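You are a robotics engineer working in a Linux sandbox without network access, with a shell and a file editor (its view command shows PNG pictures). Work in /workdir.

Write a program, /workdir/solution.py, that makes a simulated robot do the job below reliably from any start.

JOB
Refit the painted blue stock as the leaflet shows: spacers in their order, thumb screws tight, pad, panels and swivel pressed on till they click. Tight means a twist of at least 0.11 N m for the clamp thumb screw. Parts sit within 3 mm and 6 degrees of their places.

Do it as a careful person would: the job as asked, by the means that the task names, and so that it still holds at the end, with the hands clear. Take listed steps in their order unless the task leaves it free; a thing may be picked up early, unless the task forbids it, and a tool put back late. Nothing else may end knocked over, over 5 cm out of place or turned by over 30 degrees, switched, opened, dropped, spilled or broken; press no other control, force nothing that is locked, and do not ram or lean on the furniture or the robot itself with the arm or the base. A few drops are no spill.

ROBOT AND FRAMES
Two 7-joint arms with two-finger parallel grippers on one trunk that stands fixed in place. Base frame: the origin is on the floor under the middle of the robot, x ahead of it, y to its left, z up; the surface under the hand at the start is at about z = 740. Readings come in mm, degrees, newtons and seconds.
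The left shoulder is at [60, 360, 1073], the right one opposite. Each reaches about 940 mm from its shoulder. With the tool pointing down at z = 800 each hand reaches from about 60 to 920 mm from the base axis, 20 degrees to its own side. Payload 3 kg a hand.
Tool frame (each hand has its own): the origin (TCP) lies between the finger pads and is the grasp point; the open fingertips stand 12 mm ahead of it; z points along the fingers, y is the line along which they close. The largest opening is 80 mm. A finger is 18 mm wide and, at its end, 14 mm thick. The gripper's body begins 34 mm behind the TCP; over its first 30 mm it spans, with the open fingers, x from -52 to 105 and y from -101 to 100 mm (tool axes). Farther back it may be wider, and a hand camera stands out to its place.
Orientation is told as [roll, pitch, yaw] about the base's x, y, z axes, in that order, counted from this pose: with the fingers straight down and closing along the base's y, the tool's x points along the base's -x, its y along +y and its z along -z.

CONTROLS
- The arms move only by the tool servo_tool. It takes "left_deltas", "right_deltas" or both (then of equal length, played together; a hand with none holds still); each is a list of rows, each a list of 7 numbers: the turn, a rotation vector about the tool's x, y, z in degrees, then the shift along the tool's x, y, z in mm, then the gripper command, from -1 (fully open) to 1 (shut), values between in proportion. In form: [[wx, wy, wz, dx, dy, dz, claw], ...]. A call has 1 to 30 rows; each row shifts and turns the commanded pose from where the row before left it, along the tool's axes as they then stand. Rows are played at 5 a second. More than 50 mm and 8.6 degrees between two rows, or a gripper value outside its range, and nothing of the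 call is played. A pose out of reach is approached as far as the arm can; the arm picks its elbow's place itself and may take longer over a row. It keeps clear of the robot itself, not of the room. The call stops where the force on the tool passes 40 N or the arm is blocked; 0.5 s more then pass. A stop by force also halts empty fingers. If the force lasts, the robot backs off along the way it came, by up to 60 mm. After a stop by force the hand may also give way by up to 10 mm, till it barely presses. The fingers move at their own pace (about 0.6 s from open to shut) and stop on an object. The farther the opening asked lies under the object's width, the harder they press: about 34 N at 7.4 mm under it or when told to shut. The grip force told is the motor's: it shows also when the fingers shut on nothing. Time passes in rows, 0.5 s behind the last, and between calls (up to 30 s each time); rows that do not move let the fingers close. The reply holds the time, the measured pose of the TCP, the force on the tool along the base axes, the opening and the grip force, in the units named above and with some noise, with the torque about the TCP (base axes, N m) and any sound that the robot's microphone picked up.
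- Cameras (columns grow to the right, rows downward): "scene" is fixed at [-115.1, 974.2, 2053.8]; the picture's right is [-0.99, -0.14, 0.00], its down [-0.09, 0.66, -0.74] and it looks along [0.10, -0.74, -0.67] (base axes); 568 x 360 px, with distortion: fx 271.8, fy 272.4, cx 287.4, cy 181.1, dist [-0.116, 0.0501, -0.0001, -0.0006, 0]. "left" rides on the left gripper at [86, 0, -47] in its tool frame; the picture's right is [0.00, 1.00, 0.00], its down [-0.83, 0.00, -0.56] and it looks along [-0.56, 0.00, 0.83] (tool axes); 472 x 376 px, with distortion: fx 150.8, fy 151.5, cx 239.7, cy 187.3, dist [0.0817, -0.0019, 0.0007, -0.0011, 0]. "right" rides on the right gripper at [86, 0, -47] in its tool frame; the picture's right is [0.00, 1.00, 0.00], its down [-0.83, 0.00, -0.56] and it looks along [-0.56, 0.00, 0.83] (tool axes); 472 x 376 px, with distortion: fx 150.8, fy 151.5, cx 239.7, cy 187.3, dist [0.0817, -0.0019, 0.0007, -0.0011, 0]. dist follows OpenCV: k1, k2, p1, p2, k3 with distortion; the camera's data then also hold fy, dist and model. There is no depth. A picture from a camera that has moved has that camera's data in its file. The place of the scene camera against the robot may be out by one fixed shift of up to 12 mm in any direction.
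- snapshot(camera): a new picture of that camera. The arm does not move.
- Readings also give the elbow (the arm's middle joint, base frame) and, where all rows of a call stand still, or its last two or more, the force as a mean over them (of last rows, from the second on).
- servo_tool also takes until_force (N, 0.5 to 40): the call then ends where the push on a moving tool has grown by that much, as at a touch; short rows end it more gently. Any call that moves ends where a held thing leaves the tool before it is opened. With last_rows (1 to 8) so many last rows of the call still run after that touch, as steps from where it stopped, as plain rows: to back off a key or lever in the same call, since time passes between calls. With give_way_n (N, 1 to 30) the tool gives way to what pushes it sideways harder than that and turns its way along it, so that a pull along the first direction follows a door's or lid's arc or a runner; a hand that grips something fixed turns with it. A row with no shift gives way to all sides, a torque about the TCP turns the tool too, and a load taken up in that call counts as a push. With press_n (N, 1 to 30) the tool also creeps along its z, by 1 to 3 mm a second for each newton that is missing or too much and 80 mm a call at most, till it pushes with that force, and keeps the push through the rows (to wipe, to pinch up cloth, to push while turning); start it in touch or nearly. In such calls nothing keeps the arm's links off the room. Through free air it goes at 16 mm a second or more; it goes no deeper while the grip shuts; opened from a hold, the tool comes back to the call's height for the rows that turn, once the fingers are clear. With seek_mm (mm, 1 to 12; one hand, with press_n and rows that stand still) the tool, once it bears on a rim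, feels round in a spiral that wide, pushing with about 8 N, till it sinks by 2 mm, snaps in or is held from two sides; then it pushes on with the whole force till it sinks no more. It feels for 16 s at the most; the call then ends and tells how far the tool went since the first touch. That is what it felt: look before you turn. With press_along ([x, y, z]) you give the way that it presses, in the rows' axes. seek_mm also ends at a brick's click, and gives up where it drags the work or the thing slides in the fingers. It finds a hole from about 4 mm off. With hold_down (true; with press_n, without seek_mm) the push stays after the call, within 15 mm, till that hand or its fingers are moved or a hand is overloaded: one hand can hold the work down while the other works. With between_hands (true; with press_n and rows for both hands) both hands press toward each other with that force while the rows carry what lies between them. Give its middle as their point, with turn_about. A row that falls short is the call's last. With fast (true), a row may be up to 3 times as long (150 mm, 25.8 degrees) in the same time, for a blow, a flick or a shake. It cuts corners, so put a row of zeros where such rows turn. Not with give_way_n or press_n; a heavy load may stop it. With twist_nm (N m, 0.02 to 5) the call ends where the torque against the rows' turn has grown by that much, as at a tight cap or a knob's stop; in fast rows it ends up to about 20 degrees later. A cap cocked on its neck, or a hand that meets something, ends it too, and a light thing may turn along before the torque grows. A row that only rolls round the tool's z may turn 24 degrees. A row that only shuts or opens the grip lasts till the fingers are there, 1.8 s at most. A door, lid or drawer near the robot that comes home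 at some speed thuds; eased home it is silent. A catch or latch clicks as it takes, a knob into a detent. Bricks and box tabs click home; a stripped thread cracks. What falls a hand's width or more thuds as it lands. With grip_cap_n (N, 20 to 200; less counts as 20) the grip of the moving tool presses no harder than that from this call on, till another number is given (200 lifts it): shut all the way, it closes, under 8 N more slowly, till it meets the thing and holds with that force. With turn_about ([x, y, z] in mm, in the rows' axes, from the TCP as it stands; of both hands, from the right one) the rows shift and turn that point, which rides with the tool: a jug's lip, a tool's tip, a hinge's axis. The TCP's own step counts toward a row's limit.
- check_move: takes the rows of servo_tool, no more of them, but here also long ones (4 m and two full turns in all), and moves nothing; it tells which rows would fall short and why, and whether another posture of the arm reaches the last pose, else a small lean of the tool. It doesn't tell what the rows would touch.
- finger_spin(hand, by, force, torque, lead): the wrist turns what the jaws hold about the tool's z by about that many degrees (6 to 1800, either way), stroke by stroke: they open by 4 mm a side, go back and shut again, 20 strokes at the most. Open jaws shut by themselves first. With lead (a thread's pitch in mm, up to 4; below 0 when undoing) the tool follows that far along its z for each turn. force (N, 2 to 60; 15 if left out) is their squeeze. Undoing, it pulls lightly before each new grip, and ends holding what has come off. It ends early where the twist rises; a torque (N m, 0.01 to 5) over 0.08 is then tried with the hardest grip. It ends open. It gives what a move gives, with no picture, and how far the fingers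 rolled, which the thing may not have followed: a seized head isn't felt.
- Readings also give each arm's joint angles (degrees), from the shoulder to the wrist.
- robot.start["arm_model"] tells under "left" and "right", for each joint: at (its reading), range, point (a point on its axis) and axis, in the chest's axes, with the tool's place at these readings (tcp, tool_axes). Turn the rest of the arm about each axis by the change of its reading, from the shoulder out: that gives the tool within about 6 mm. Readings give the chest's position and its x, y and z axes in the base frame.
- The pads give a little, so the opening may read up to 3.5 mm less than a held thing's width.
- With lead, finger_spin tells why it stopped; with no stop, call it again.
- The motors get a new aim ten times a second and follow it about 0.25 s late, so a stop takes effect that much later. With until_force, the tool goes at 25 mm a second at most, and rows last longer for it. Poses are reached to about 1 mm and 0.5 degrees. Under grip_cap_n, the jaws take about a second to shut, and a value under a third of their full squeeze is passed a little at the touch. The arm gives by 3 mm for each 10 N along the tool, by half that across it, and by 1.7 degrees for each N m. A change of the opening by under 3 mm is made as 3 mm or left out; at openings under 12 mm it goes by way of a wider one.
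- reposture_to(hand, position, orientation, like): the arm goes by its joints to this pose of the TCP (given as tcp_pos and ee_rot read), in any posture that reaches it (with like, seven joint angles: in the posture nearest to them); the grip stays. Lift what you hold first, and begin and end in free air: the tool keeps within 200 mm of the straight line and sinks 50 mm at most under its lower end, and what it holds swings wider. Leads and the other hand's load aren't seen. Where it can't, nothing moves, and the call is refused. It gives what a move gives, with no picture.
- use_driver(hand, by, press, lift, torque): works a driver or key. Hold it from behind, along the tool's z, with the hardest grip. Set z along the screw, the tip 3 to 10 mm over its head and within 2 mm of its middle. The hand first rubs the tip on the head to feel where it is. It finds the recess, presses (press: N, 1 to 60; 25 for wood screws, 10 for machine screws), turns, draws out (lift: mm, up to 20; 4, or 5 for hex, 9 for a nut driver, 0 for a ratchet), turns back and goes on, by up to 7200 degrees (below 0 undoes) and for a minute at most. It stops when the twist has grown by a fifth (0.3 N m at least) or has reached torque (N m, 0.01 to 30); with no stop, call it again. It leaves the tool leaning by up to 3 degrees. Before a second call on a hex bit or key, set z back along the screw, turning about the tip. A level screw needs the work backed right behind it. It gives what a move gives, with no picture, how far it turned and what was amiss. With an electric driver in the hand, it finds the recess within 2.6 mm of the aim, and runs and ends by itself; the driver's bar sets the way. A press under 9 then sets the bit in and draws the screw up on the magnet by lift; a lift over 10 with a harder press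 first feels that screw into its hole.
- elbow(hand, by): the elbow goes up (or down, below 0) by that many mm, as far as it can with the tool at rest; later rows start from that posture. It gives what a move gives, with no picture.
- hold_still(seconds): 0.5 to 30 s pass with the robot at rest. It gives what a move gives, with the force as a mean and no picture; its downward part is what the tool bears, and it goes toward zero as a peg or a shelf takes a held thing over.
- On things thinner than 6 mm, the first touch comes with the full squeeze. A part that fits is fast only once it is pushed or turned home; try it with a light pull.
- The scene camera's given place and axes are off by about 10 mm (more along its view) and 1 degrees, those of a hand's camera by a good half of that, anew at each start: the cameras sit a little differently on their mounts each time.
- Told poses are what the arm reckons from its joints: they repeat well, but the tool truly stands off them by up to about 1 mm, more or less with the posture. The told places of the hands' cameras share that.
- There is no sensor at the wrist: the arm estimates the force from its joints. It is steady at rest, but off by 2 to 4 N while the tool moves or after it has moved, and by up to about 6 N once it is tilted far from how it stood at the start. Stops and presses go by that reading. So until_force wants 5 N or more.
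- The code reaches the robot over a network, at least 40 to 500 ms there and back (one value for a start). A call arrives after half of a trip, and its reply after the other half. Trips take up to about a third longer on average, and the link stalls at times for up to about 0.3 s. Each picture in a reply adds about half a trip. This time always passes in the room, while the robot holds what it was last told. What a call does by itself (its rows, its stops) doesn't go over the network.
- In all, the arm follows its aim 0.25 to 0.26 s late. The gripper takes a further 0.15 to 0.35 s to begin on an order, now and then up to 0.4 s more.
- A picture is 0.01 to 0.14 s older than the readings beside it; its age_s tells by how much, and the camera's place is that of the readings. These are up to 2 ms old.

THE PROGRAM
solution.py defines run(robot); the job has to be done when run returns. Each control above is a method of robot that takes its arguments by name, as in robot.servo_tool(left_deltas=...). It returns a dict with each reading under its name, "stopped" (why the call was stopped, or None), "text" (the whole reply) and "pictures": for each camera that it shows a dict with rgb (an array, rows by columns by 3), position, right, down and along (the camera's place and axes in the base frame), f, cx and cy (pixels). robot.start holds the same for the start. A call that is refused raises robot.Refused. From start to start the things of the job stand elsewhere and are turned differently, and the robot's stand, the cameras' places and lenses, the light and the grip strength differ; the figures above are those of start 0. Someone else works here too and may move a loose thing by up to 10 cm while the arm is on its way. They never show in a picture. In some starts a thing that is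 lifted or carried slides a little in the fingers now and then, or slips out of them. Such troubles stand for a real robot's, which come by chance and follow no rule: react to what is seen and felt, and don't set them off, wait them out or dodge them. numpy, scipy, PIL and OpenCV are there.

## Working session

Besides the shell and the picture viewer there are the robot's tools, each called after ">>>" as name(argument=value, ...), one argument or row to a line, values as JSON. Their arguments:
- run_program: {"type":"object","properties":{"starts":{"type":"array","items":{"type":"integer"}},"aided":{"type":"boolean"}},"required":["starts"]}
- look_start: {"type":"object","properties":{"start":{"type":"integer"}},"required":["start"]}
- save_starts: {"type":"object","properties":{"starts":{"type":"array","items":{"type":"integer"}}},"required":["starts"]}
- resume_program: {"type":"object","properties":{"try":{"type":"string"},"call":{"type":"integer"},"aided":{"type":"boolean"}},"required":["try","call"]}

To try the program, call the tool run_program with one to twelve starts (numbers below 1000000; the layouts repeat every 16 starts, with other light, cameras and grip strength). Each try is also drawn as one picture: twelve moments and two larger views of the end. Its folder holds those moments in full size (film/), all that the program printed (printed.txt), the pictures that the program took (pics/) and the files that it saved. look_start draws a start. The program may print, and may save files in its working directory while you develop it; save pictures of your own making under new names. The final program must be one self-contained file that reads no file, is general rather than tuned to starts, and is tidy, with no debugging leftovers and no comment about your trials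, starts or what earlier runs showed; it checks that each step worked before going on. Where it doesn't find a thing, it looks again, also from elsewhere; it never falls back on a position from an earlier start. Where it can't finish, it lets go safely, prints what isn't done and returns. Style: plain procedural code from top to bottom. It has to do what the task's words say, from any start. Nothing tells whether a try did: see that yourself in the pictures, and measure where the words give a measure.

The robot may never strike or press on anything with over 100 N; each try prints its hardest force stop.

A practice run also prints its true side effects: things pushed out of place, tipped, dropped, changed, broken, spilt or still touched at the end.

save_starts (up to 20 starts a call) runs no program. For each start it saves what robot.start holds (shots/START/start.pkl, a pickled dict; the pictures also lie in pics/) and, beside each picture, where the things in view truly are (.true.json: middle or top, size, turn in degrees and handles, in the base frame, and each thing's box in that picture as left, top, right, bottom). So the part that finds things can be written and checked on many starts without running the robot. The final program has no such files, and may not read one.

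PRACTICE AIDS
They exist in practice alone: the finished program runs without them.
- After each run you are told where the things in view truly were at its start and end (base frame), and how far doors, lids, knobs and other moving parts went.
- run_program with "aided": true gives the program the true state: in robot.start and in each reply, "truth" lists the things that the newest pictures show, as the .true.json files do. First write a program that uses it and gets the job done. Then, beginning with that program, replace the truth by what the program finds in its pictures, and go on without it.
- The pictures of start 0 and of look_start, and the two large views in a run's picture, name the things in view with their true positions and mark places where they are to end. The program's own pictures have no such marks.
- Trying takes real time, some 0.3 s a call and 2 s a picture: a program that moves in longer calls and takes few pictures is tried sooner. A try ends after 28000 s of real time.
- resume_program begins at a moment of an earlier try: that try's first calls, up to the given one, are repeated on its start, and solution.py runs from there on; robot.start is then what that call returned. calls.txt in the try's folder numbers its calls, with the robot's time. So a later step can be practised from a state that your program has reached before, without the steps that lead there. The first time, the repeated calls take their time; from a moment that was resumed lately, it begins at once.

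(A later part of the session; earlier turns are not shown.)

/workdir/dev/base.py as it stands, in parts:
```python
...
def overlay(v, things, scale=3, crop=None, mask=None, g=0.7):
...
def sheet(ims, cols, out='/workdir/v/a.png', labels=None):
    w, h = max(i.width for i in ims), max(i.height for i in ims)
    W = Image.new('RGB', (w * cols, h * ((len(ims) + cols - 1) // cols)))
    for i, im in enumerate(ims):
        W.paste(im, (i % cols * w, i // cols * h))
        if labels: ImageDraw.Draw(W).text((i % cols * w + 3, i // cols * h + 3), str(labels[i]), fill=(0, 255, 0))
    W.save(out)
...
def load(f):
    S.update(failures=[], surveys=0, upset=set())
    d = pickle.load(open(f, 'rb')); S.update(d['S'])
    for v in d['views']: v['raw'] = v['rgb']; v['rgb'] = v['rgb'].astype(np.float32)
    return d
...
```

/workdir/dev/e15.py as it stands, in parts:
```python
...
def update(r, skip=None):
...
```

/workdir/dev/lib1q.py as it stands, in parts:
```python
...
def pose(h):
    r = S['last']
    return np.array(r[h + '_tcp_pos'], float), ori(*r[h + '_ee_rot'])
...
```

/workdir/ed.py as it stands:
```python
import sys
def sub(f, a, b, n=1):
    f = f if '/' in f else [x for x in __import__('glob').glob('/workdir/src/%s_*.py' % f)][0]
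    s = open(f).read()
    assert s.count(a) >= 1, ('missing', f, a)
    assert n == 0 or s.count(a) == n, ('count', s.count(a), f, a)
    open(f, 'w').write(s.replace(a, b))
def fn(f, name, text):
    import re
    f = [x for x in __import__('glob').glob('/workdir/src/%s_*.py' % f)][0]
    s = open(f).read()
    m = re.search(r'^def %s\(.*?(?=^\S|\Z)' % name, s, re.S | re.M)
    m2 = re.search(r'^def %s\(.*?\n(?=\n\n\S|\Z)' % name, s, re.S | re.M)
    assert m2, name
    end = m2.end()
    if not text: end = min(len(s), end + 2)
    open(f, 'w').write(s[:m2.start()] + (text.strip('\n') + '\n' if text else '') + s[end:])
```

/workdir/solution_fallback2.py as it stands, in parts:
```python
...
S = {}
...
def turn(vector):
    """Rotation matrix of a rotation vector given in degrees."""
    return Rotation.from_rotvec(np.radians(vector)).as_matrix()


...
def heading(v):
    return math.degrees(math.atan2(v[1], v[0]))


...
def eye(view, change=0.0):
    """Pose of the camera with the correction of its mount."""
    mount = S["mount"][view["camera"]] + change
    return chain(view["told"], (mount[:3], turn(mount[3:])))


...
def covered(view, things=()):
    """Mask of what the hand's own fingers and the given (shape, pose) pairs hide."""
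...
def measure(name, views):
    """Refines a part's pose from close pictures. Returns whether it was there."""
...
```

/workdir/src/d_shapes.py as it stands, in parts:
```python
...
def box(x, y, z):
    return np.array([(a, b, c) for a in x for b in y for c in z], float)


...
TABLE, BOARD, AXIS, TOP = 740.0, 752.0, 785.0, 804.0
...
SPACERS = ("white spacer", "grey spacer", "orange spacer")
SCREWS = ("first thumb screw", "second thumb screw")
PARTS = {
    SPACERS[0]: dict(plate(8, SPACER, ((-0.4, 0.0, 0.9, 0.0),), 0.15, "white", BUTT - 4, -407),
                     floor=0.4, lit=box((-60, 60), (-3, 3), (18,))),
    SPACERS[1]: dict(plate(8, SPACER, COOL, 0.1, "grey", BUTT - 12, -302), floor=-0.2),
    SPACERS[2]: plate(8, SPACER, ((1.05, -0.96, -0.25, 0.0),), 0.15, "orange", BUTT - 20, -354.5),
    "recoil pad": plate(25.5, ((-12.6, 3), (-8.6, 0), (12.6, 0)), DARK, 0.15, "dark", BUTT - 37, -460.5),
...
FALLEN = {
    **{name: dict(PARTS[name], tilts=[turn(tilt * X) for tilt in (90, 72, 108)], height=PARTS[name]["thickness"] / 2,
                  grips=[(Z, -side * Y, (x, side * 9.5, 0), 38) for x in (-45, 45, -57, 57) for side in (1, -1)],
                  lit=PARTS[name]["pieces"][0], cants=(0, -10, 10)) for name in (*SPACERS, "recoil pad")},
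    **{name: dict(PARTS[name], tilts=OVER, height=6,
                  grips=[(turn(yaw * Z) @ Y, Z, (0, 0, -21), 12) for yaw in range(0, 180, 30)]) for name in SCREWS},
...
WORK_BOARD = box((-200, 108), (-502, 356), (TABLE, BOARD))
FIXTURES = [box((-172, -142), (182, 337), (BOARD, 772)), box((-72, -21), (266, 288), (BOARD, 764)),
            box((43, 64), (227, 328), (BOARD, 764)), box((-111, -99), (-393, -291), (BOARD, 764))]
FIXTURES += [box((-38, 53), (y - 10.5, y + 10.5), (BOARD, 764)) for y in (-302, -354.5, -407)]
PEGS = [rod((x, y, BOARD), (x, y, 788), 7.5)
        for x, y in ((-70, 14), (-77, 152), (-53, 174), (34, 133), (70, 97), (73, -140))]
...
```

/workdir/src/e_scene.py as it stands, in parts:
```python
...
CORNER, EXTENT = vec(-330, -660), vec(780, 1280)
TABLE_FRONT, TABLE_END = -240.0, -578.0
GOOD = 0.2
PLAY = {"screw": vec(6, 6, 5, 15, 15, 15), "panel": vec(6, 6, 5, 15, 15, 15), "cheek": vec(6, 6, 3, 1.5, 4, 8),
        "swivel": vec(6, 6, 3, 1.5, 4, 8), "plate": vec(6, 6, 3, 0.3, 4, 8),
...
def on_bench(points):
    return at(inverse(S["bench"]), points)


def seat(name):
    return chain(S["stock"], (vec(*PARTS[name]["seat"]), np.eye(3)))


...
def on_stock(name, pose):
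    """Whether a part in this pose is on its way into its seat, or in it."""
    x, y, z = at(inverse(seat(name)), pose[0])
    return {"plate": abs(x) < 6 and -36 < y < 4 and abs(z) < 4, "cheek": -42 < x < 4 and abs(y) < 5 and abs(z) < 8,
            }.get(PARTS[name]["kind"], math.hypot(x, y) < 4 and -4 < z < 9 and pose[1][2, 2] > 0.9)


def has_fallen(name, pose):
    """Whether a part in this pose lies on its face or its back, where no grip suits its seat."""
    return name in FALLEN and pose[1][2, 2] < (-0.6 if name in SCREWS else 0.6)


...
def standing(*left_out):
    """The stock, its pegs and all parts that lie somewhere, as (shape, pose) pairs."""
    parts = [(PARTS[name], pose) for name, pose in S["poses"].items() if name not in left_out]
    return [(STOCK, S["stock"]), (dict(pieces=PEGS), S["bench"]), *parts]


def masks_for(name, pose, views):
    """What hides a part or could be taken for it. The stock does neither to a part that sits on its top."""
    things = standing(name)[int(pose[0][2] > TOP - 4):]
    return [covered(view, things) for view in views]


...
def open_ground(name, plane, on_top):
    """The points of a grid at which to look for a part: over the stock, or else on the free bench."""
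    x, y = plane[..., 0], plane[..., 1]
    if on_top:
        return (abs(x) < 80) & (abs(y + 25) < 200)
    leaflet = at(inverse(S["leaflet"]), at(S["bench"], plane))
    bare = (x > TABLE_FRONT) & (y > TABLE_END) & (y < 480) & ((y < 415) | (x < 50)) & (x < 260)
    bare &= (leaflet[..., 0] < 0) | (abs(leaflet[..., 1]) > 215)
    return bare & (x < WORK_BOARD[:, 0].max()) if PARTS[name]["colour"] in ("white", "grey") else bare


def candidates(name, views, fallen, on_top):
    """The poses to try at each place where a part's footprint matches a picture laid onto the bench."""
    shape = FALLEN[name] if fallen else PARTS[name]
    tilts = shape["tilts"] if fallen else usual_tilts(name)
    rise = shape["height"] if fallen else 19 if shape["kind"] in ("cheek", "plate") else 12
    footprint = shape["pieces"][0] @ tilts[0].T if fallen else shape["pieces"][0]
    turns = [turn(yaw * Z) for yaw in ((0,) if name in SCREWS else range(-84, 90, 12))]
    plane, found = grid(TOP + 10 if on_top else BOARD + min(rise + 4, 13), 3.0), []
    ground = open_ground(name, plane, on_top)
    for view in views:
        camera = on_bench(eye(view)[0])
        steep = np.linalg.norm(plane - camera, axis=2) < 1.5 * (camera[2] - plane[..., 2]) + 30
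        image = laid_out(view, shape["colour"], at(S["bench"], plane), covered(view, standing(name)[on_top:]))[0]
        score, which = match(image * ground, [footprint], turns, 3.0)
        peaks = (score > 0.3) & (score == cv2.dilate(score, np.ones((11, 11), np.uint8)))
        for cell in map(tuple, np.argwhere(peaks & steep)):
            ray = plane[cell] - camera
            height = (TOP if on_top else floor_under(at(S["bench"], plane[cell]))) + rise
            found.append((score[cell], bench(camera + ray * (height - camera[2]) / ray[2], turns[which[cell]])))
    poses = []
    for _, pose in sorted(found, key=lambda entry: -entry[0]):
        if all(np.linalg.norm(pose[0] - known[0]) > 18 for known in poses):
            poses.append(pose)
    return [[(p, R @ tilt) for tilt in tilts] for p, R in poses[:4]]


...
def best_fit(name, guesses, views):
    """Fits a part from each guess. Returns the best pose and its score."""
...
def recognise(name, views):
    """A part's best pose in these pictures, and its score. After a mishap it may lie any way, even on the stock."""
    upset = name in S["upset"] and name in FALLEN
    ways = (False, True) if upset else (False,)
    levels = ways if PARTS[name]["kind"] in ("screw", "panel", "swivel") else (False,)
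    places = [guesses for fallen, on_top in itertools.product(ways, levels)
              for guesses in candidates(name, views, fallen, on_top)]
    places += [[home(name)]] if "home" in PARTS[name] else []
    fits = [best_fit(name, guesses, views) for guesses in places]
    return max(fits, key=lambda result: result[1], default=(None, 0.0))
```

```bash
cd /workdir && python3 - <<'E'
exec(open('ed.py').read())
# shapes
sub('d','''tilts=[turn(tilt * X) for tilt in (90, 72, 108)], height=PARTS[name]["thickness"] / 2,
''','''tilts=[turn(tilt * X) for tilt in (90, 68, -68, 45, -45, 22, -22)], play="rolling",
                  height=PARTS[name]["thickness"] / 2, lit=PARTS[name]["pieces"][0], cants=(0, -10, 10, -20, 20),
''')
sub('d','''for side in (1, -1)],
                  lit=PARTS[name]["pieces"][0], cants=(0, -10, 10)) for name in (*SPACERS, "recoil pad")},''','''for side in (1, -1)])
       for name in (*SPACERS, "recoil pad")},''')
sub('e','''    """Whether a part in this pose lies on its face or its back, where no grip suits its seat."""
    return name in FALLEN and pose[1][2, 2] < (-0.6 if name in SCREWS else 0.6)''','''    """Whether a part in this pose lies on its face or its back, or leans, so that no grip suits its seat."""
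    return pose[1][2, 2] < {"screw": -0.6, "plate": 0.98}.get(PARTS[name]["kind"], 0.6)''')
sub('e','''    return bare & (x < WORK_BOARD[:, 0].max()) if PARTS[name]["colour"] in ("white", "grey") else bare''','''    off_paper = (x < WORK_BOARD[:, 0].max()) & ((x > LABEL[0]) | (y > LABEL[1]))
    return bare & off_paper if PARTS[name]["colour"] in ("white", "grey") else bare''')
sub('e','''TABLE_FRONT, TABLE_END = -240.0, -578.0
''','''TABLE_FRONT, TABLE_END = -240.0, -578.0
LABEL = (-170.0, -350.0)
''')
sub('e','''    return [[(p, R @ tilt) for tilt in tilts] for p, R in poses[:4]]''','''    lifts = [max(0, -(shape["points"] @ tilt[2]).min() - rise) * (shape["kind"] == "plate") for tilt in tilts]
    return [[(p + lift * Z, R @ tilt) for tilt, lift in zip(tilts, lifts)] for p, R in poses[:4]]''')
sub('e','''name in S["upset"] and name in FALLEN
    ways = (False, True) if upset else (False,)''','''XXX''')
sub('e','''    upset = XXX''','''    ways = (False, True) if name in S["upset"] else (False,)''')
E
cat > dev/pl1.py <<'E'
exec(open('/workdir/dev/base.py').read())
import random
fs=sorted(glob.glob('runs/0[5-9]*/fit*.pkl')); random.seed(int(sys.argv[1])); random.shuffle(fs)
t0=time.time(); n={True:0,False:0}
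for f in fs:
    if time.time()-t0>float(sys.argv[2]): break
    d = pickle.load(open(f,'rb')); name=d['name']
    if PARTS[name]['kind']!='plate' or not d['truth']: continue
    key={'w':'white butt','g':'grey butt','o':'orange butt','r':'recoil'}[name[0]]
    T=[t for t in d['truth'] if key in t['name']]
    if not T: continue
    t=T[0]; fallen=8<t['tilt']<172
    if fallen != (sys.argv[3]=='f'): continue
    d=load(f)
    if np.linalg.norm(eye(d['views'][1])[0]-t['centre'])>190 or on_stock(name,(np.array(t['centre']),np.eye(3))): continue
    S['upset']={name}; S['poses'][name]=d['guesses'][0]
    t1=time.time(); ok=measure(name,d['views']); p=S['poses'].get(name)
    print(f[5:-4],name[:5],'true tilt',t['tilt'],'yaw %.0f'%t['yaw'], ok and ('err %s tilt %.0f yaw %.0f'%((p[0]-t['centre']).round(1),np.degrees(np.arccos(p[1][2,2])),heading(p[1][:,0]))),'%.0fs'%(time.time()-t1),flush=True)
E
(timeout 280 python3 dev/pl1.py 1 200 f > /tmp/f.txt 2>&1 &); timeout 280 python3 dev/pl1.py 1 200 u | head -60; sleep 10; cat /tmp/f.txt | head -50
```

```text
076_start56/fit101 recoi true tilt 180 yaw 0 err [-0.6 -0.9 -0.3] tilt 92 yaw -0 2s
069_start52/fit186 recoi true tilt 180 yaw 0 err [-1.6 -1.  -0.3] tilt 88 yaw 0 1s
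069_start50/fit051 white true tilt 0 yaw 0 err [-0.3 -0.9  3.7] tilt 78 yaw -0 2s
069_start52/fit134 recoi true tilt 180 yaw 0 err [-1.5 -1.  -0.4] tilt 88 yaw 0 1s
069_start52/fit166 recoi true tilt 180 yaw 0 err [-1.4 -1.1 -0.3] tilt 89 yaw 0 1s
069_start51/fit051 white true tilt 0 yaw 0 err [0.4 1.8 3.1] tilt 78 yaw -0 2s
069_start51/fit044 white true tilt 0 yaw 0 err [0.2 1.8 2.2] tilt 102 yaw 0 1s
069_start52/fit205 recoi true tilt 180 yaw 0 err [-1.4 -1.  -0.1] tilt 89 yaw 0 1s
069_start52/fit163 recoi true tilt 180 yaw 0 err [-1.3 -1.2 -0.5] tilt 88 yaw 0 1s
069_start51/fit047 white true tilt 0 yaw 0 err [-0.   2.1  3.6] tilt 78 yaw 0 1s
069_start52/fit199 recoi true tilt 180 yaw 0 err [-1.4 -0.9 -0.6] tilt 89 yaw 0 1s
067_start47/fit001 white true tilt 180 yaw 0 err [0.2 1.3 0.3] tilt 81 yaw -0 1s
069_start48/fit088 orang true tilt 172 yaw -1 err [ 1.  -0.2  0.6] tilt 91 yaw -1 2s
069_start52/fit104 orang true tilt 172 yaw -1 err [-1.  -0.5  0.8] tilt 91 yaw -1 1s
069_start52/fit144 recoi true tilt 180 yaw 0 err [-1.4 -1.1 -0.4] tilt 88 yaw 0 1s
076_start56/fit098 recoi true tilt 180 yaw 0 err [-0.2 -2.3 -2.8] tilt 98 yaw -179 1s
069_start52/fit183 recoi true tilt 180 yaw 0 err [-1.4 -1.1 -0.7] tilt 88 yaw 0 1s
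069_start52/fit169 recoi true tilt 180 yaw 0 err [-1.3 -1.  -0.6] tilt 89 yaw 0 1s
069_start50/fit044 white true tilt 0 yaw -2 err [-0.6 -0.3  4.7] tilt 102 yaw -2 2s
069_start52/fit196 recoi true tilt 180 yaw 0 err [-1.3 -1.2 -0.5] tilt 89 yaw 0 1s
072_start52/fit004 recoi true tilt 180 yaw 0 err [-1.5 -1.  -0.5] tilt 89 yaw 0 1s
069_start52/fit157 recoi true tilt 180 yaw 0 err [-1.4 -1.  -0.5] tilt 88 yaw 0 1s
069_start52/fit180 recoi true tilt 180 yaw 0 err [-1.3 -1.1 -0.6] tilt 88 yaw 0 1s
069_start52/fit154 recoi true tilt 180 yaw 0 err [-1.4 -1.1 -0.4] tilt 89 yaw 0 1s
069_start50/fit047 white true tilt 0 yaw -2 err [-0.7 -0.5  4.8] tilt 78 yaw -2 2s
069_start52/fit131 recoi true tilt 180 yaw 0 err [-1.1 -1.2 -0.6] tilt 88 yaw 0 2s
081_start84/fit063 recoi true tilt 90 yaw 0 err [ 0.3 -0.9  0.7] tilt 0 yaw 1 1s
087_start99/fit040 grey  true tilt 90 yaw 0 err [-0.2 -0.9  0.6] tilt 1 yaw 0 1s
076_start59/fit075 orang true tilt 90 yaw 0 err [1.2 0.9 0.7] tilt 1 yaw -0 1s
078_start69/fit034 white true tilt 90 yaw 0 err [0.3 0.1 1.2] tilt 0 yaw 0 1s
078_start61/fit050 orang true tilt 90 yaw 0 err [-0.6  0.7  1.1] tilt 0 yaw 0 1s
081_start81/fit054 orang true tilt 90 yaw 0 err [-0.2  1.1  0.6] tilt 0 yaw 0 1s
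081_start83/fit153 grey  true tilt 90 yaw 135 err [-0.7  0.6  0.4] tilt 0 yaw -44 1s
087_start119/fit073 white true tilt 90 yaw 0 err [-1.1 -0.3  1. ] tilt 0 yaw -0 1s
057_start23/fit030 white true tilt 90 yaw 0 err [-1.1 -0.2  1. ] tilt 0 yaw 0 2s
084_start86/fit059 recoi true tilt 90 yaw 0 err [-0.1  0.9 -0.1] tilt 0 yaw 0 2s
076_start59/fit089 recoi true tilt 90 yaw 0 err [ 0.3 -8.2 -1.5] tilt 107 yaw 180 1s
089_start210/fit064 recoi true tilt 90 yaw 0 err [-1.8  1.2 -1.5] tilt 2 yaw 0 1s
053_start17/fit057 orang true tilt 90 yaw 0 err [ 1.4 -0.2 -0.1] tilt 0 yaw 0 1s
060_start41/fit075 recoi true tilt 90 yaw 0 err [0.4 1.  0.5] tilt 0 yaw -0 2s
081_start83/fit030 white true tilt 90 yaw 0 err [-0.5  0.4  1.2] tilt 0 yaw 0 1s
060_start44/fit030 white true tilt 90 yaw 0 err [-1.7 -0.4  0.5] tilt 0 yaw -0 2s
084_start94/fit060 recoi true tilt 90 yaw 0 err [-1.5 -0.2  0.4] tilt 0 yaw 0 2s
084_start95/fit025 white true tilt 90 yaw 0 err [-0.  -0.7  0.3] tilt 0 yaw 0 1s
084_start86/fit029 white true tilt 90 yaw 0 err [-0.5  1.8  0.2] tilt 1 yaw 0 1s
087_start111/fit055 recoi true tilt 90 yaw 0 err [0.3 0.4 0.2] tilt 0 yaw -0 1s
087_start104/fit068 recoi true tilt 90 yaw 0 err [1.1 0.5 0.2] tilt 1 yaw -0 1s
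076_start56/fit115 recoi true tilt 90 yaw 0 err [ 0.4 -0.9  0.1] tilt 0 yaw 0 1s
069_start49/fit124 orang true tilt 158 yaw 0 err [ 0.6  1.1 -0.6] tilt 66 yaw 0 1s
087_start119/fit113 recoi true tilt 90 yaw 0 err [-0.3 -0.2  0.6] tilt 1 yaw -0 2s
084_start87/fit071 recoi true tilt 90 yaw 0 err [ 0.1 -1.1  1. ] tilt 0 yaw 0 2s
076_start55/fit036 white true tilt 110 yaw 0 err [-1.1  6.6 -0.1] tilt 0 yaw -0 1s
057_start23/fit060 orang true tilt 90 yaw 0 err [-0.7 -1.   1.3] tilt 2 yaw 0 1s
069_start49/fit068 white true tilt 90 yaw 0 False 1s
081_start75/fit055 recoi true tilt 90 yaw 0 err [ 1.1 -1.   0.2] tilt 0 yaw 0 1s
069_start50/fit060 white true tilt 90 yaw 90 err [-0.3 -1.3  1.7] tilt 1 yaw 90 1s
069_start50/fit112 orang true tilt 90 yaw 0 err [0.  0.1 1.5] tilt 0 yaw -1 1s
069_start52/fit114 orang true tilt 90 yaw 91 err [-0.4 -0.5  0.2] tilt 1 yaw -89 1s
078_start63/fit055 recoi true tilt 90 yaw 0 err [ 0.4 -1.   0.5] tilt 0 yaw 0 1s
078_start67/fit064 recoi true tilt 90 yaw 0 err [-0.1 -0.5  0.4] tilt 0 yaw 0 1s
081_start81/fit034 white true tilt 90 yaw 0 err [-0.   0.8  0.9] tilt 0 yaw 0 1s
084_start91/fit025 white true tilt 90 yaw 0 err [ 1.1 -0.7  1.1] tilt 0 yaw -0 1s
081_start77/fit050 orang true tilt 90 yaw 0 err [-0.6 -0.3  0.1] tilt 0 yaw 0 1s
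076_start53/fit126 orang true tilt 90 yaw 0 err [-0.1 -0.5 -0. ] tilt 0 yaw 0 1s
069_start48/fit037 white true tilt 90 yaw 0 err [ 1.2 -0.1  1.7] tilt 1 yaw -0 1s
069_start52/fit100 orang true tilt 158 yaw 0 err [-0.7 -0.1 -0. ] tilt 66 yaw 0 1s
087_start104/fit044 grey  true tilt 90 yaw 0 err [ 0.9 -0.5  1.5] tilt 3 yaw -0 1s
087_start107/fit035 grey  true tilt 90 yaw 0 err [0.1 0.9 2. ] tilt 2 yaw -0 1s
057_start33/fit054 grey  true tilt 90 yaw 0 err [ 1.9 -0.8  1. ] tilt 0 yaw 0 1s
```

```bash
cd /workdir && python3 - <<'E'
exec(open('ed.py').read())
sub('d','''tilts=[turn(tilt * X) for tilt in (90, 68, -68, 45, -45, 22, -22)], play="rolling",''','''tilts=[turn(tilt * X) for tilt in (90, 68, -68, 50, -50, 35, -35, 20, -20)],''')
E
cat > dev/pl0.py <<'E'
exec(open('/workdir/dev/base.py').read())
import random
fs=sorted(glob.glob('runs/0[5-9]*/fit*.pkl')); out=[]; seen=set()
for f in fs:
    d = pickle.load(open(f,'rb')); name=d['name']
    if PARTS[name]['kind']!='plate' or not d['truth']: continue
    key={'w':'white butt','g':'grey butt','o':'orange butt','r':'recoil'}[name[0]]
    T=[t for t in d['truth'] if key in t['name']]
    if not T: continue
    t=T[0]; S.update(d['S'])
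    if np.linalg.norm(eye(d['views'][1])[0]-t['centre'])>190 or np.linalg.norm(d['guesses'][0][0]-t['centre'])>40 or on_stock(name,(np.array(t['centre']),np.eye(3))): continue
    k=(f.split('/')[1],name,tuple(np.round(np.array(t['centre'])/3)),round(t['tilt']/3))
    if k in seen: continue
    seen.add(k); out.append((f,name,t))
pickle.dump(out,open('dev/plates.pkl','wb'))
print(len(out), [(f[5:-4],n[:3],t['tilt']) for f,n,t in out if abs(t['tilt']-90)>5])
E
cat > dev/pl1.py <<'E'
exec(open('/workdir/dev/base.py').read())
import random
L=pickle.load(open('dev/plates.pkl','rb')); random.seed(1); random.shuffle(L)
L=[e for e in L if (abs(e[2]['tilt']-90)>5)==(sys.argv[1]=='f')]
if sys.argv[1]=='u': L=sorted(L,key=lambda e: np.abs(np.array(e[2]['centre'])[0]%50-35)<1.5)[:int(sys.argv[2])]
bad=0
for f,name,t in L:
    d=load(f); S['upset']={name}; S['poses'][name]=d['guesses'][0]
    ok=measure(name,d['views']); p=S['poses'].get(name)
    tt=abs(t['tilt']-90); ft=ok and 90-abs(90-np.degrees(np.arccos(p[1][2,2])))
    if sys.argv[1]=='f' or not ok or abs(ft-tt)>8 or np.abs(p[0]-t['centre']).max()>3:
        bad+=1; print(f[5:-4],name[:5],'true tilt',tt,'yaw %.0f'%t['yaw'], on_bench(t['centre']).round(), ok and ('err %s tilt %.0f yaw %.0f'%((p[0]-t['centre']).round(1),ft,heading(p[1][:,0]))),flush=True)
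print(bad,'of',len(L))
E
timeout 300 python3 dev/pl0.py; (timeout 270 python3 dev/pl1.py f > /tmp/f.txt 2>&1 &); timeout 270 python3 dev/pl1.py u 110; cat /tmp/f.txt
```

```text
514 [('067_start47/fit001', 'whi', 180), ('069_start48/fit071', 'ora', 158), ('069_start49/fit111', 'ora', 158), ('069_start51/fit047', 'whi', 0), ('069_start51/fit051', 'whi', 0), ('069_start52/fit100', 'ora', 158), ('069_start52/fit131', 'rec', 180), ('071_start49/fit001', 'ora', 158), ('072_start52/fit004', 'rec', 180), ('076_start53/fit069', 'whi', 22), ('076_start53/fit079', 'whi', 22), ('076_start54/fit043', 'whi', 159), ('076_start55/fit036', 'whi', 110), ('076_start56/fit101', 'rec', 180), ('081_start83/fit044', 'gre', 158), ('081_start83/fit058', 'gre', 159), ('083_start83/fit001', 'gre', 158), ('083_start83/fit005', 'gre', 159)]
076_start59/fit089 recoi true tilt 0 yaw 0 [   7. -325.  771.] err [ 0.3 -8.2 -1.6] tilt 73 yaw 180
069_start48/fit047 white true tilt 0 yaw 0 [ 116. -325.  771.] err [1.  1.2 0.6] tilt 13 yaw -0
076_start60/fit080 recoi true tilt 0 yaw 1 [ -75. -445.  771.] err [21.9  3.   1.1] tilt 1 yaw -178
076_start59/fit032 white true tilt 0 yaw 0 [   9. -332.  771.] err [14.7  0.6  0.4] tilt 0 yaw -0
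069_start38/fit043 white true tilt 0 yaw 0 [   3. -258.  771.] err [-0.3  2.6  3.1] tilt 2 yaw -0
069_start52/fit060 white true tilt 0 yaw 1 [ 115. -317.  769.] err [-0.6 -0.4 -0. ] tilt 12 yaw 1
6 of 110
081_start83/fit044 grey  true tilt 68 yaw 0 [   8. -322.  763.] err [-0.5  0.3 -0.3] tilt 68 yaw 0
076_start55/fit036 white true tilt 20 yaw 0 [   7. -313.  772.] err [-1.1  6.6 -0.1] tilt 0 yaw -0
076_start53/fit079 white true tilt 68 yaw 0 [ -34. -385.  763.] err [-1.3  0.9  2.4] tilt 68 yaw 2
069_start48/fit071 orang true tilt 68 yaw 0 [  10. -334.  763.] err [0.8 1.1 3.8] tilt 88 yaw -0
076_start54/fit043 white true tilt 69 yaw 0 [   6. -333.  763.] err [ 0.  -4.6 -2.9] tilt 90 yaw -1
069_start52/fit131 recoi true tilt 90 yaw 0 [   1. -452.  765.] err [-1.1 -1.2 -0.6] tilt 89 yaw 0
071_start49/fit001 orang true tilt 68 yaw 0 [   8. -333.  763.] err [0.6 2.  2.8] tilt 89 yaw -0
083_start83/fit001 grey  true tilt 68 yaw 0 [   8. -322.  763.] err [-0.9  0.5  0.5] tilt 68 yaw 0
072_start52/fit004 recoi true tilt 90 yaw 0 [   1. -452.  765.] err [-1.5 -0.9 -0.5] tilt 89 yaw 0
069_start49/fit111 orang true tilt 68 yaw 0 [   8. -333.  763.] err [0.7 2.  2.7] tilt 89 yaw 0
069_start51/fit047 white true tilt 90 yaw 0 [   6. -264.  756.] err [ 0.3  1.8 -1. ] tilt 90 yaw 0
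083_start83/fit005 grey  true tilt 69 yaw 0 [  73. -323.  763.] err [-0.8 -0.2 -0.2] tilt 69 yaw -1
069_start51/fit051 white true tilt 90 yaw 0 [ 100. -265.  756.] err [ 1.   1.5 -1.6] tilt 90 yaw -0
069_start52/fit100 orang true tilt 68 yaw 0 [   0. -334.  763.] err [-0.7 -0.1 -0.1] tilt 67 yaw 0
067_start47/fit001 white true tilt 90 yaw 0 [-131. -474.  756.] err [ 0.3  0.2 -0.3] tilt 90 yaw -0
076_start53/fit069 white true tilt 68 yaw 0 [   7. -385.  763.] err [-8.8  2.2  5.9] tilt 68 yaw 0
081_start83/fit058 grey  true tilt 69 yaw 0 [ -28. -323.  763.] err [-1.3  0.3  0.8] tilt 68 yaw 0
076_start56/fit101 recoi true tilt 90 yaw 0 [   8. -447.  765.] err [-0.6 -0.9 -0.3] tilt 89 yaw -0
18 of 18
087_start109/fit060 recoi true tilt 90 yaw 0 err [ 0.7 -1.1  0.4] tilt 0 yaw -0 2s
060_start45/fit060 recoi true tilt 90 yaw 0 err [ 1.4 -0.2  1. ] tilt 0 yaw -0 2s
050_start8/fit068 recoi true tilt 90 yaw 0 err [ 0.1  0.  -0. ] tilt 0 yaw -0 2s
057_start35/fit030 white true tilt 90 yaw 0 err [-1.   0.7  0.9] tilt 0 yaw 0 2s
078_start66/fit045 grey  true tilt 90 yaw 0 err [-0.7  2.3  0.8] tilt 4 yaw -0 3s
069_start49/fit074 white true tilt 90 yaw 0 err [0.9 0.8 0.1] tilt 0 yaw -0 2s
078_start68/fit039 grey  true tilt 90 yaw 0 err [1.8 0.5 1.1] tilt 4 yaw 0 2s
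078_start67/fit040 grey  true tilt 90 yaw 0 err [ 0.5 -0.1  1.6] tilt 0 yaw 0 2s
051_start13/fit025 white true tilt 90 yaw 0 err [-1.3  0.5  0.7] tilt 0 yaw 0 2s
067_start47/fit025 white true tilt 90 yaw 90 err [-0.1  0.8  0.9] tilt 0 yaw 90 2s
051_start11/fit059 recoi true tilt 90 yaw 0 err [-1.1  0.8  1.1] tilt 0 yaw -0 3s
087_start107/fit045 orang true tilt 90 yaw 0 err [0.4 1.5 1.2] tilt 0 yaw 0 2s
054_start17/fit004 recoi true tilt 90 yaw 0 err [ 1.1 -1.1 -0.4] tilt 1 yaw 0 3s
057_start23/fit087 recoi true tilt 90 yaw 0 err [-1.  -0.5  0.3] tilt 0 yaw -0 2s
069_start48/fit071 orang true tilt 158 yaw 0 err [0.7 1.5 4.4] tilt 95 yaw -0 3s
071_start49/fit004 orang true tilt 158 yaw 0 err [ 0.8  1.1 -0.7] tilt 114 yaw 0 2s
050_start9/fit050 orang true tilt 90 yaw 0 err [-1.1 -0.8  0.3] tilt 0 yaw 0 2s
053_start19/fit064 recoi true tilt 90 yaw 0 err [-1.6  0.1  0.7] tilt 0 yaw -0 1s
061_start47/fit023 grey  true tilt 90 yaw 0 err [-0.2  1.4  3.9] tilt 1 yaw 0 1s
050_start9/fit030 white true tilt 90 yaw 0 err [-1.5 -0.3  0.3] tilt 0 yaw 0 1s
087_start104/fit054 orang true tilt 90 yaw 0 err [1.1 0.7 0.8] tilt 0 yaw -0 2s
076_start60/fit060 orang true tilt 90 yaw 0 err [0.4 1.1 0.9] tilt 0 yaw 0 1s
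087_start98/fit040 grey  true tilt 90 yaw 0 err [-0.3 -0.3  0.4] tilt 0 yaw 0 1s
078_start71/fit050 orang true tilt 90 yaw 0 err [-0.7  0.7  1.3] tilt 0 yaw 0 1s
076_start57/fit065 white true tilt 90 yaw 0 err [ 1.  -0.2  0.4] tilt 0 yaw 0 1s
081_start73/fit055 orang true tilt 90 yaw 0 err [0.6 0.6 0.9] tilt 0 yaw 0 1s
087_start116/fit073 recoi true tilt 90 yaw 0 err [-0.5 -0.5  0.2] tilt 0 yaw -0 1s
081_start75/fit045 orang true tilt 90 yaw 0 err [ 0.9 -1.   0.7] tilt 0 yaw 0 1s
069_start50/fit135 recoi true tilt 90 yaw 0 err [ 0.2 -0.2  1.3] tilt 0 yaw -0 2s
076_start58/fit111 white true tilt 90 yaw 0 err [-1.3  0.1  0.6] tilt 0 yaw 0 1s
061_start47/fit027 orang true tilt 90 yaw 0 err [0.5 2.6 0.3] tilt 5 yaw 0 1s
076_start58/fit059 white true tilt 90 yaw 0 err [-1.  -0.1  0.6] tilt 0 yaw 0 1s
069_start49/fit043 white true tilt 90 yaw 0 err [0.5 0.8 0. ] tilt 0 yaw 0 1s
078_start63/fit025 white true tilt 90 yaw 0 err [ 0.2 -1.4  1.5] tilt 0 yaw 0 1s
076_start59/fit124 recoi true tilt 90 yaw 180 err [1.2 0.4 0.7] tilt 0 yaw 180 1s
081_start80/fit040 grey  true tilt 90 yaw 0 err [-0.5  2.   0.7] tilt 4 yaw 0 2s
081_start83/fit102 grey  true tilt 90 yaw 135 err [-0.9  0.5  0.7] tilt 0 yaw -44 1s
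084_start93/fit103 grey  true tilt 90 yaw 0 err [ 0.1 -1.2  1.6] tilt 2 yaw -0 1s
069_start50/fit083 orang true tilt 90 yaw 0 err [-0.2 -0.3  1.6] tilt 0 yaw 0 1s
069_start52/fit028 white true tilt 90 yaw 0 err [-0.5 -0.2  0.4] tilt 0 yaw 0 1s
078_start66/fit035 white true tilt 90 yaw 0 err [-0.5  0.9  0.5] tilt 0 yaw -0 1s
069_start51/fit101 recoi true tilt 90 yaw 0 err [ 1.7  1.3 -1.1] tilt 0 yaw 0 2s
060_start46/fit050 orang true tilt 90 yaw 0 err [ 0.4 -0.1  0.6] tilt 0 yaw 0 1s
057_start35/fit040 grey  true tilt 90 yaw 0 err [-0.9  0.9  1.1] tilt 1 yaw 0 1s
051_start14/fit067 recoi true tilt 90 yaw 0 err [ 1.3 -0.3 -0. ] tilt 0 yaw -0 1s
087_start111/fit025 white true tilt 90 yaw 0 err [-0.4  0.8  0.7] tilt 0 yaw 0 1s
076_start57/fit088 white true tilt 90 yaw 0 err [ 0.8 -0.1  0.5] tilt 0 yaw 0 1s
060_start46/fit060 recoi true tilt 90 yaw 0 err [0.7 0.5 0.9] tilt 0 yaw 0 1s
076_start57/fit114 white true tilt 90 yaw 0 err [ 0.7 -0.3  0.5] tilt 1 yaw 0 1s
078_start72/fit034 white true tilt 90 yaw 0 err [-0.5 -0.   0.9] tilt 0 yaw 0 1s
062_start46/fit024 grey  true tilt 90 yaw 0 err [0.3 0.1 0.7] tilt 0 yaw 0 2s
060_start46/fit064 recoi true tilt 90 yaw 0 err [ 0.3 -0.1  0.6] tilt 0 yaw 0 1s
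076_start59/fit038 white true tilt 90 yaw 0 err [0.3 0.6 1.1] tilt 0 yaw -0 1s
051_start15/fit045 orang true tilt 90 yaw 0 err [-0.1 -1.2  0.5] tilt 0 yaw 0 1s
069_start49/fit144 orang true tilt 158 yaw 0 err [ 0.6  1.1 -0.8] tilt 66 yaw 0 1s
081_start83/fit040 grey  true tilt 90 yaw 0 err [-0.4  1.6  1.2] tilt 3 yaw 0 2s
081_start82/fit030 white true tilt 90 yaw 0 err [-0.9  0.6  1. ] tilt 0 yaw 0 1s
076_start55/fit132 white true tilt 110 yaw 0 err [-0.3  6.6 -0.2] tilt 0 yaw -0 1s
069_start48/fit112 recoi true tilt 90 yaw 0 err [ 1.2 -0.   0.5] tilt 0 yaw -0 2s
076_start59/fit134 recoi true tilt 90 yaw 0 err [0.9 0.9 0.4] tilt 0 yaw -0 2s
076_start59/fit025 white true tilt 90 yaw 0 err [0.6 1.  0.5] tilt 0 yaw 0 1s
087_start110/fit064 recoi true tilt 90 yaw 0 err [0.2 1.9 0.2] tilt 0 yaw -0 1s
057_start21/fit055 orang true tilt 90 yaw 0 err [-0.2  0.6  0.9] tilt 0 yaw 0 1s
057_start27/fit055 recoi true tilt 90 yaw 0 err [-0.1  0.7  0.3] tilt 0 yaw -0 2s
087_start111/fit045 orang true tilt 90 yaw 0 err [-0.2 -0.3  1.5] tilt 2 yaw -0 2s
057_start21/fit065 recoi true tilt 90 yaw 0 err [-0.2  0.6  0.5] tilt 0 yaw 0 1s
053_start18/fit040 grey  true tilt 90 yaw 0 err [-0.1 -0.5  0.2] tilt 0 yaw 0 1s
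051_start12/fit064 recoi true tilt 90 yaw 0 err [-0.2 -0.1  0.7] tilt 1 yaw 0 2s
076_start55/fit100 white true tilt 110 yaw 0 err [-0.5  6.6  0. ] tilt 0 yaw -0 1s
076_start56/fit078 orang true tilt 90 yaw 0 err [ 0.3 -1.8  0.8] tilt 1 yaw 0 2s
081_start83/fit074 grey  true tilt 90 yaw 135 err [-1.   0.5  0.5] tilt 0 yaw 136 1s
060_start41/fit055 grey  true tilt 90 yaw 0 err [0.2 1.3 0.7] tilt 0 yaw -0 2s
076_start59/fit111 recoi true tilt 90 yaw 180 err [0.7 0.1 0.5] tilt 0 yaw 180 2s
060_start40/fit054 orang true tilt 90 yaw 0 err [-0.2 -1.5  1.6] tilt 1 yaw 0 2s
084_start90/fit079 recoi true tilt 90 yaw -1 err [-0.8 -0.3  0.5] tilt 0 yaw -0 2s
050_start8/fit054 orang true tilt 90 yaw 0 err [ 0.3 -0.1 -0.2] tilt 0 yaw -0 2s
057_start27/fit045 orang true tilt 90 yaw 0 err [-4.2  2.4  1.4] tilt 4 yaw 0 2s
051_start14/fit060 recoi true tilt 90 yaw 0 err [ 1.6 -0.3  0.1] tilt 0 yaw 0 2s
069_start51/fit075 grey  true tilt 90 yaw 0 err [ 0.6  1.9 -0.4] tilt 0 yaw 0 2s
053_start20/fit049 orang true tilt 90 yaw 0 err [0.5 1.2 0. ] tilt 6 yaw 0 2s
078_start63/fit045 orang true tilt 90 yaw 0 err [ 0.2 -1.2  1.4] tilt 0 yaw 0 2s
050_start10/fit143 recoi true tilt 90 yaw 0 err [1.6 1.1 0.9] tilt 0 yaw 0 2s
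```

```bash
cd /workdir && cat > dev/pl2.py <<'E'
exec(open('/workdir/dev/base.py').read())
L={f[5:-4]:(f,n,t) for f,n,t in pickle.load(open('dev/plates.pkl','rb'))}
ims=[]
for key in sys.argv[1:]:
    f,name,t=L[key]; d=load(f); S['upset']={name}; S['poses'][name]=d['guesses'][0]; V=d['views']
    c=np.array(t['centre'],float); out=[]
    for tilt in (0,20,-20,35,-35,50,-50,68,-68,90):
        p,s=best_fit(name,[(c,turn(tilt*X))],V); out.append('%d:%.2f(%.0f,%.0f)'%(tilt,s,*(p[0]-c)[1:]))
    print(key,name[:5],t['tilt']-90,' '.join(out))
    measure(name,V)
    ims+=[overlay(v,[(PARTS[name],S['poses'][name])],scale=2,crop=(310,520)) for v in V]
sheet(ims,6)
E
python3 dev/pl2.py 076_start55/fit036 069_start48/fit047 076_start59/fit089 069_start48/fit071
```

```text
076_start55/fit036 white 20 0:0.70(7,-0) 20:0.19(13,2) -20:0.34(6,9) 35:0.06(13,0) -35:0.10(8,-4) 50:0.01(6,-2) -50:0.05(-0,0) 68:0.07(10,-5) -68:0.10(5,-0) 90:0.07(7,-5)
069_start48/fit047 white 0 0:0.49(1,1) 20:0.06(-0,11) -20:0.10(-6,2) 35:0.01(-6,18) -35:0.03(-6,-1) 50:0.01(-12,22) -50:0.02(-3,-4) 68:0.02(4,-4) -68:0.01(-7,2) 90:0.01(-6,2)
076_start59/fit089 recoi 0 0:0.41(1,2) 20:0.09(-2,-2) -20:0.44(-3,1) 35:0.27(8,8) -35:0.08(1,-1) 50:0.14(-7,-5) -50:0.18(6,6) 68:0.24(6,3) -68:0.14(7,13) 90:0.09(-5,-7)
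069_start48/fit071 orang 68 0:0.21(-13,-10) 20:0.17(-7,-7) -20:0.05(2,-4) 35:0.22(-3,-4) -35:0.01(-1,-1) 50:0.19(0,-1) -50:0.14(3,-10) 68:0.58(-0,-0) -68:0.15(1,-5) 90:0.68(1,4)
```

View /workdir/v/a.png

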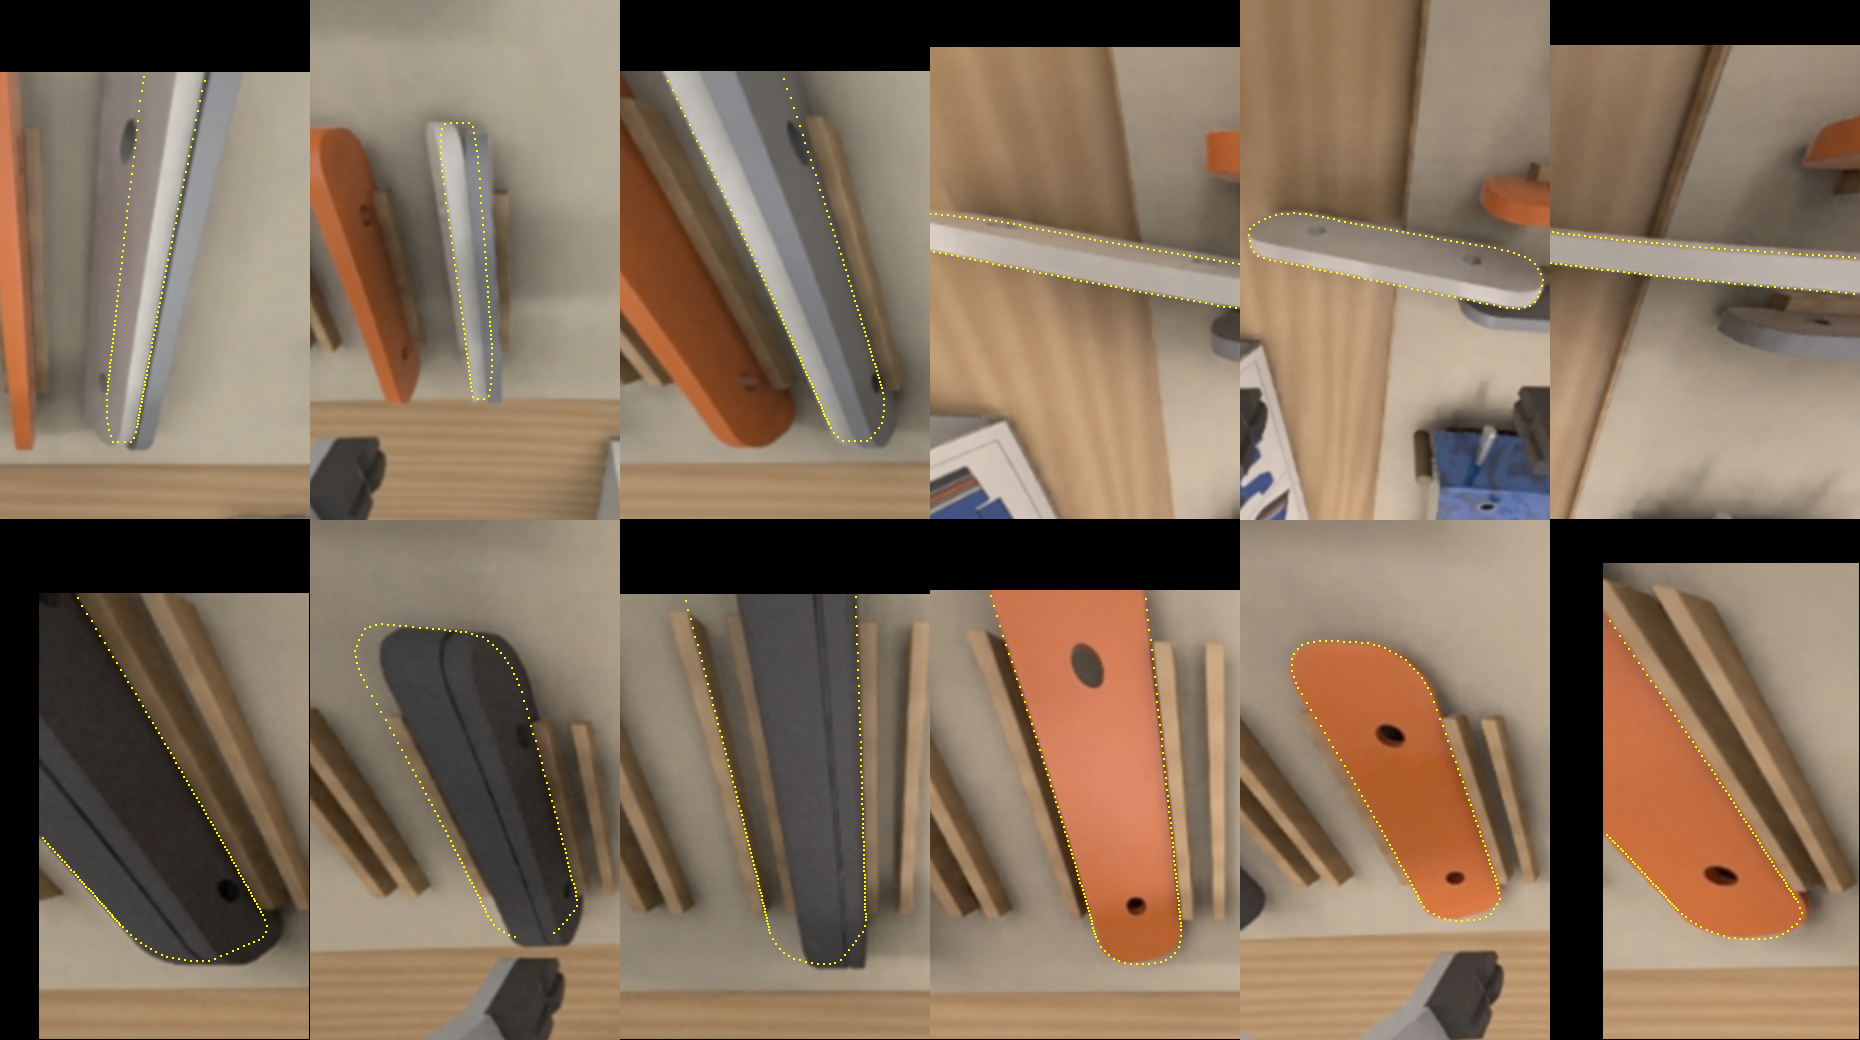

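```bash
cd /workdir && python3 - <<'E'
exec(open('ed.py').read())
sub('d','(90, 68, -68, 50, -50, 35, -35, 20, -20)],','(90, 68, -68, 52, -52)],')
sub('d','''FIXTURES = [box((-172, -142), (182, 337), (BOARD, 772)), box((-72, -21), (266, 288), (BOARD, 764)),
            box((43, 64), (227, 328), (BOARD, 764)), box((-111, -99), (-393, -291), (BOARD, 764))]
FIXTURES += [box((-38, 53), (y - 10.5, y + 10.5), (BOARD, 764)) for y in (-302, -354.5, -407)]
''','''RACKS = [box((-38, 53), (y - 10.5, y + 10.5), (BOARD, 764)) for y in (-302, -354.5, -407)]
FIXTURES = [box((-172, -142), (182, 337), (BOARD, 772)), box((-72, -21), (266, 288), (BOARD, 764)),
            box((43, 64), (227, 328), (BOARD, 764)), box((-111, -99), (-393, -291), (BOARD, 764)), *RACKS]
''')
sub('e','''lies on its face or its back, or leans, so that no grip suits its seat."""
    return pose[1][2, 2] < {"screw": -0.6, "plate": 0.98}.get(PARTS[name]["kind"], 0.6)''','''lies on its face or its back, where no grip suits its seat."""
    return pose[1][2, 2] < {"screw": -0.6, "plate": 0.75}.get(PARTS[name]["kind"], 0.6)''')
fn('e','masks_for','''
def racks_before(view, p):
    """The racks that stand between the camera and a point, as a (shape, pose) pair."""
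    low, high = sorted(on_bench([eye(view)[0], p])[:, 1])
    return dict(pieces=[rack for rack in RACKS if low + 8 < rack[:, 1].mean() < high - 8]), S["bench"]


def masks_for(name, pose, views):
    """What hides a part or could be taken for it. The stock does neither to a part that sits on its top."""
    things = standing(name)[int(pose[0][2] > TOP - 4):]
    return [covered(view, [*things, racks_before(view, pose[0])]) for view in views]
''')
E
(timeout 270 python3 dev/pl1.py f > /tmp/f2.txt 2>&1 &); timeout 270 python3 dev/pl1.py u 150; cut -c1-130 /tmp/f2.txt
```

```text
069_start48/fit047 white true tilt 0 yaw 0 [ 116. -325.  771.] err [1.  1.2 0.6] tilt 13 yaw -0
076_start60/fit080 recoi true tilt 0 yaw 1 [ -75. -445.  771.] err [21.9  3.   1.1] tilt 1 yaw -178
076_start59/fit032 white true tilt 0 yaw 0 [   9. -332.  771.] err [14.7  0.6  0.4] tilt 0 yaw -0
069_start38/fit043 white true tilt 0 yaw 0 [   3. -258.  771.] err [-0.3  2.6  3.1] tilt 2 yaw -0
069_start52/fit060 white true tilt 0 yaw 1 [ 115. -317.  769.] err [-0.6 -0.4 -0. ] tilt 12 yaw 1
057_start21/fit045 grey  true tilt 0 yaw 0 [   8. -301.  771.] err [-18.4   0.2   0.8] tilt 1 yaw 0
6 of 150
081_start83/fit044 grey  true tilt 68 yaw 0 [   8. -322.  763.] err [-0.5  0.4 -0.5] tilt 68 yaw 0
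076_start55/fit036 white true tilt 20 yaw 0 [   7. -313.  772.] err [-0.9  7.3  0.9] tilt 1 yaw 1
076_start53/fit079 white true tilt 68 yaw 0 [ -34. -385.  763.] err [-1.3 -0.4  0.1] tilt 68 yaw 0
069_start48/fit071 orang true tilt 68 yaw 0 [  10. -334.  763.] err [ 1.1 -0.9 -1.1] tilt 68 yaw 1
076_start54/fit043 white true tilt 69 yaw 0 [   6. -333.  763.] err [ 0.  -4.6 -2.9] tilt 90 yaw -1
069_start52/fit131 recoi true tilt 90 yaw 0 [   1. -452.  765.] err [-1.1 -1.2 -0.6] tilt 89 yaw 0
071_start49/fit001 orang true tilt 68 yaw 0 [   8. -333.  763.] err [ 0.8  0.3 -1.2] tilt 68 yaw 1
083_start83/fit001 grey  true tilt 68 yaw 0 [   8. -322.  763.] err [-0.8  0.6  0.2] tilt 68 yaw 0
072_start52/fit004 recoi true tilt 90 yaw 0 [   1. -452.  765.] err [-1.5 -0.9 -0.5] tilt 89 yaw 0
069_start49/fit111 orang true tilt 68 yaw 0 [   8. -333.  763.] err [ 0.8  0.3 -1.3] tilt 68 yaw 1
069_start51/fit047 white true tilt 90 yaw 0 [   6. -264.  756.] err [ 0.3  1.8 -1. ] tilt 90 yaw 0
083_start83/fit005 grey  true tilt 69 yaw 0 [  73. -323.  763.] err [-0.9 -0.3  0.1] tilt 68 yaw -0
069_start51/fit051 white true tilt 90 yaw 0 [ 100. -265.  756.] err [ 1.   1.5 -1.6] tilt 90 yaw -0
069_start52/fit100 orang true tilt 68 yaw 0 [   0. -334.  763.] err [-0.7 -0.3  0.3] tilt 68 yaw 0
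067_start47/fit001 white true tilt 90 yaw 0 [-131. -474.  756.] err [ 0.3  0.2 -0.3] tilt 90 yaw -0
076_start53/fit069 white true tilt 68 yaw 0 [   7. -385.  763.] err [-0.7  0.2  0.8] tilt 52 yaw 0
081_start83/fit058 grey  true tilt 69 yaw 0 [ -28. -323.  763.] err [-1.4  0.1  0.6] tilt 68 yaw 0
076_start56/fit101 recoi true tilt 90 yaw 0 [   8. -447.  765.] err [-0.6 -0.9 -0.3] tilt 89 yaw -0
18 of 18
```

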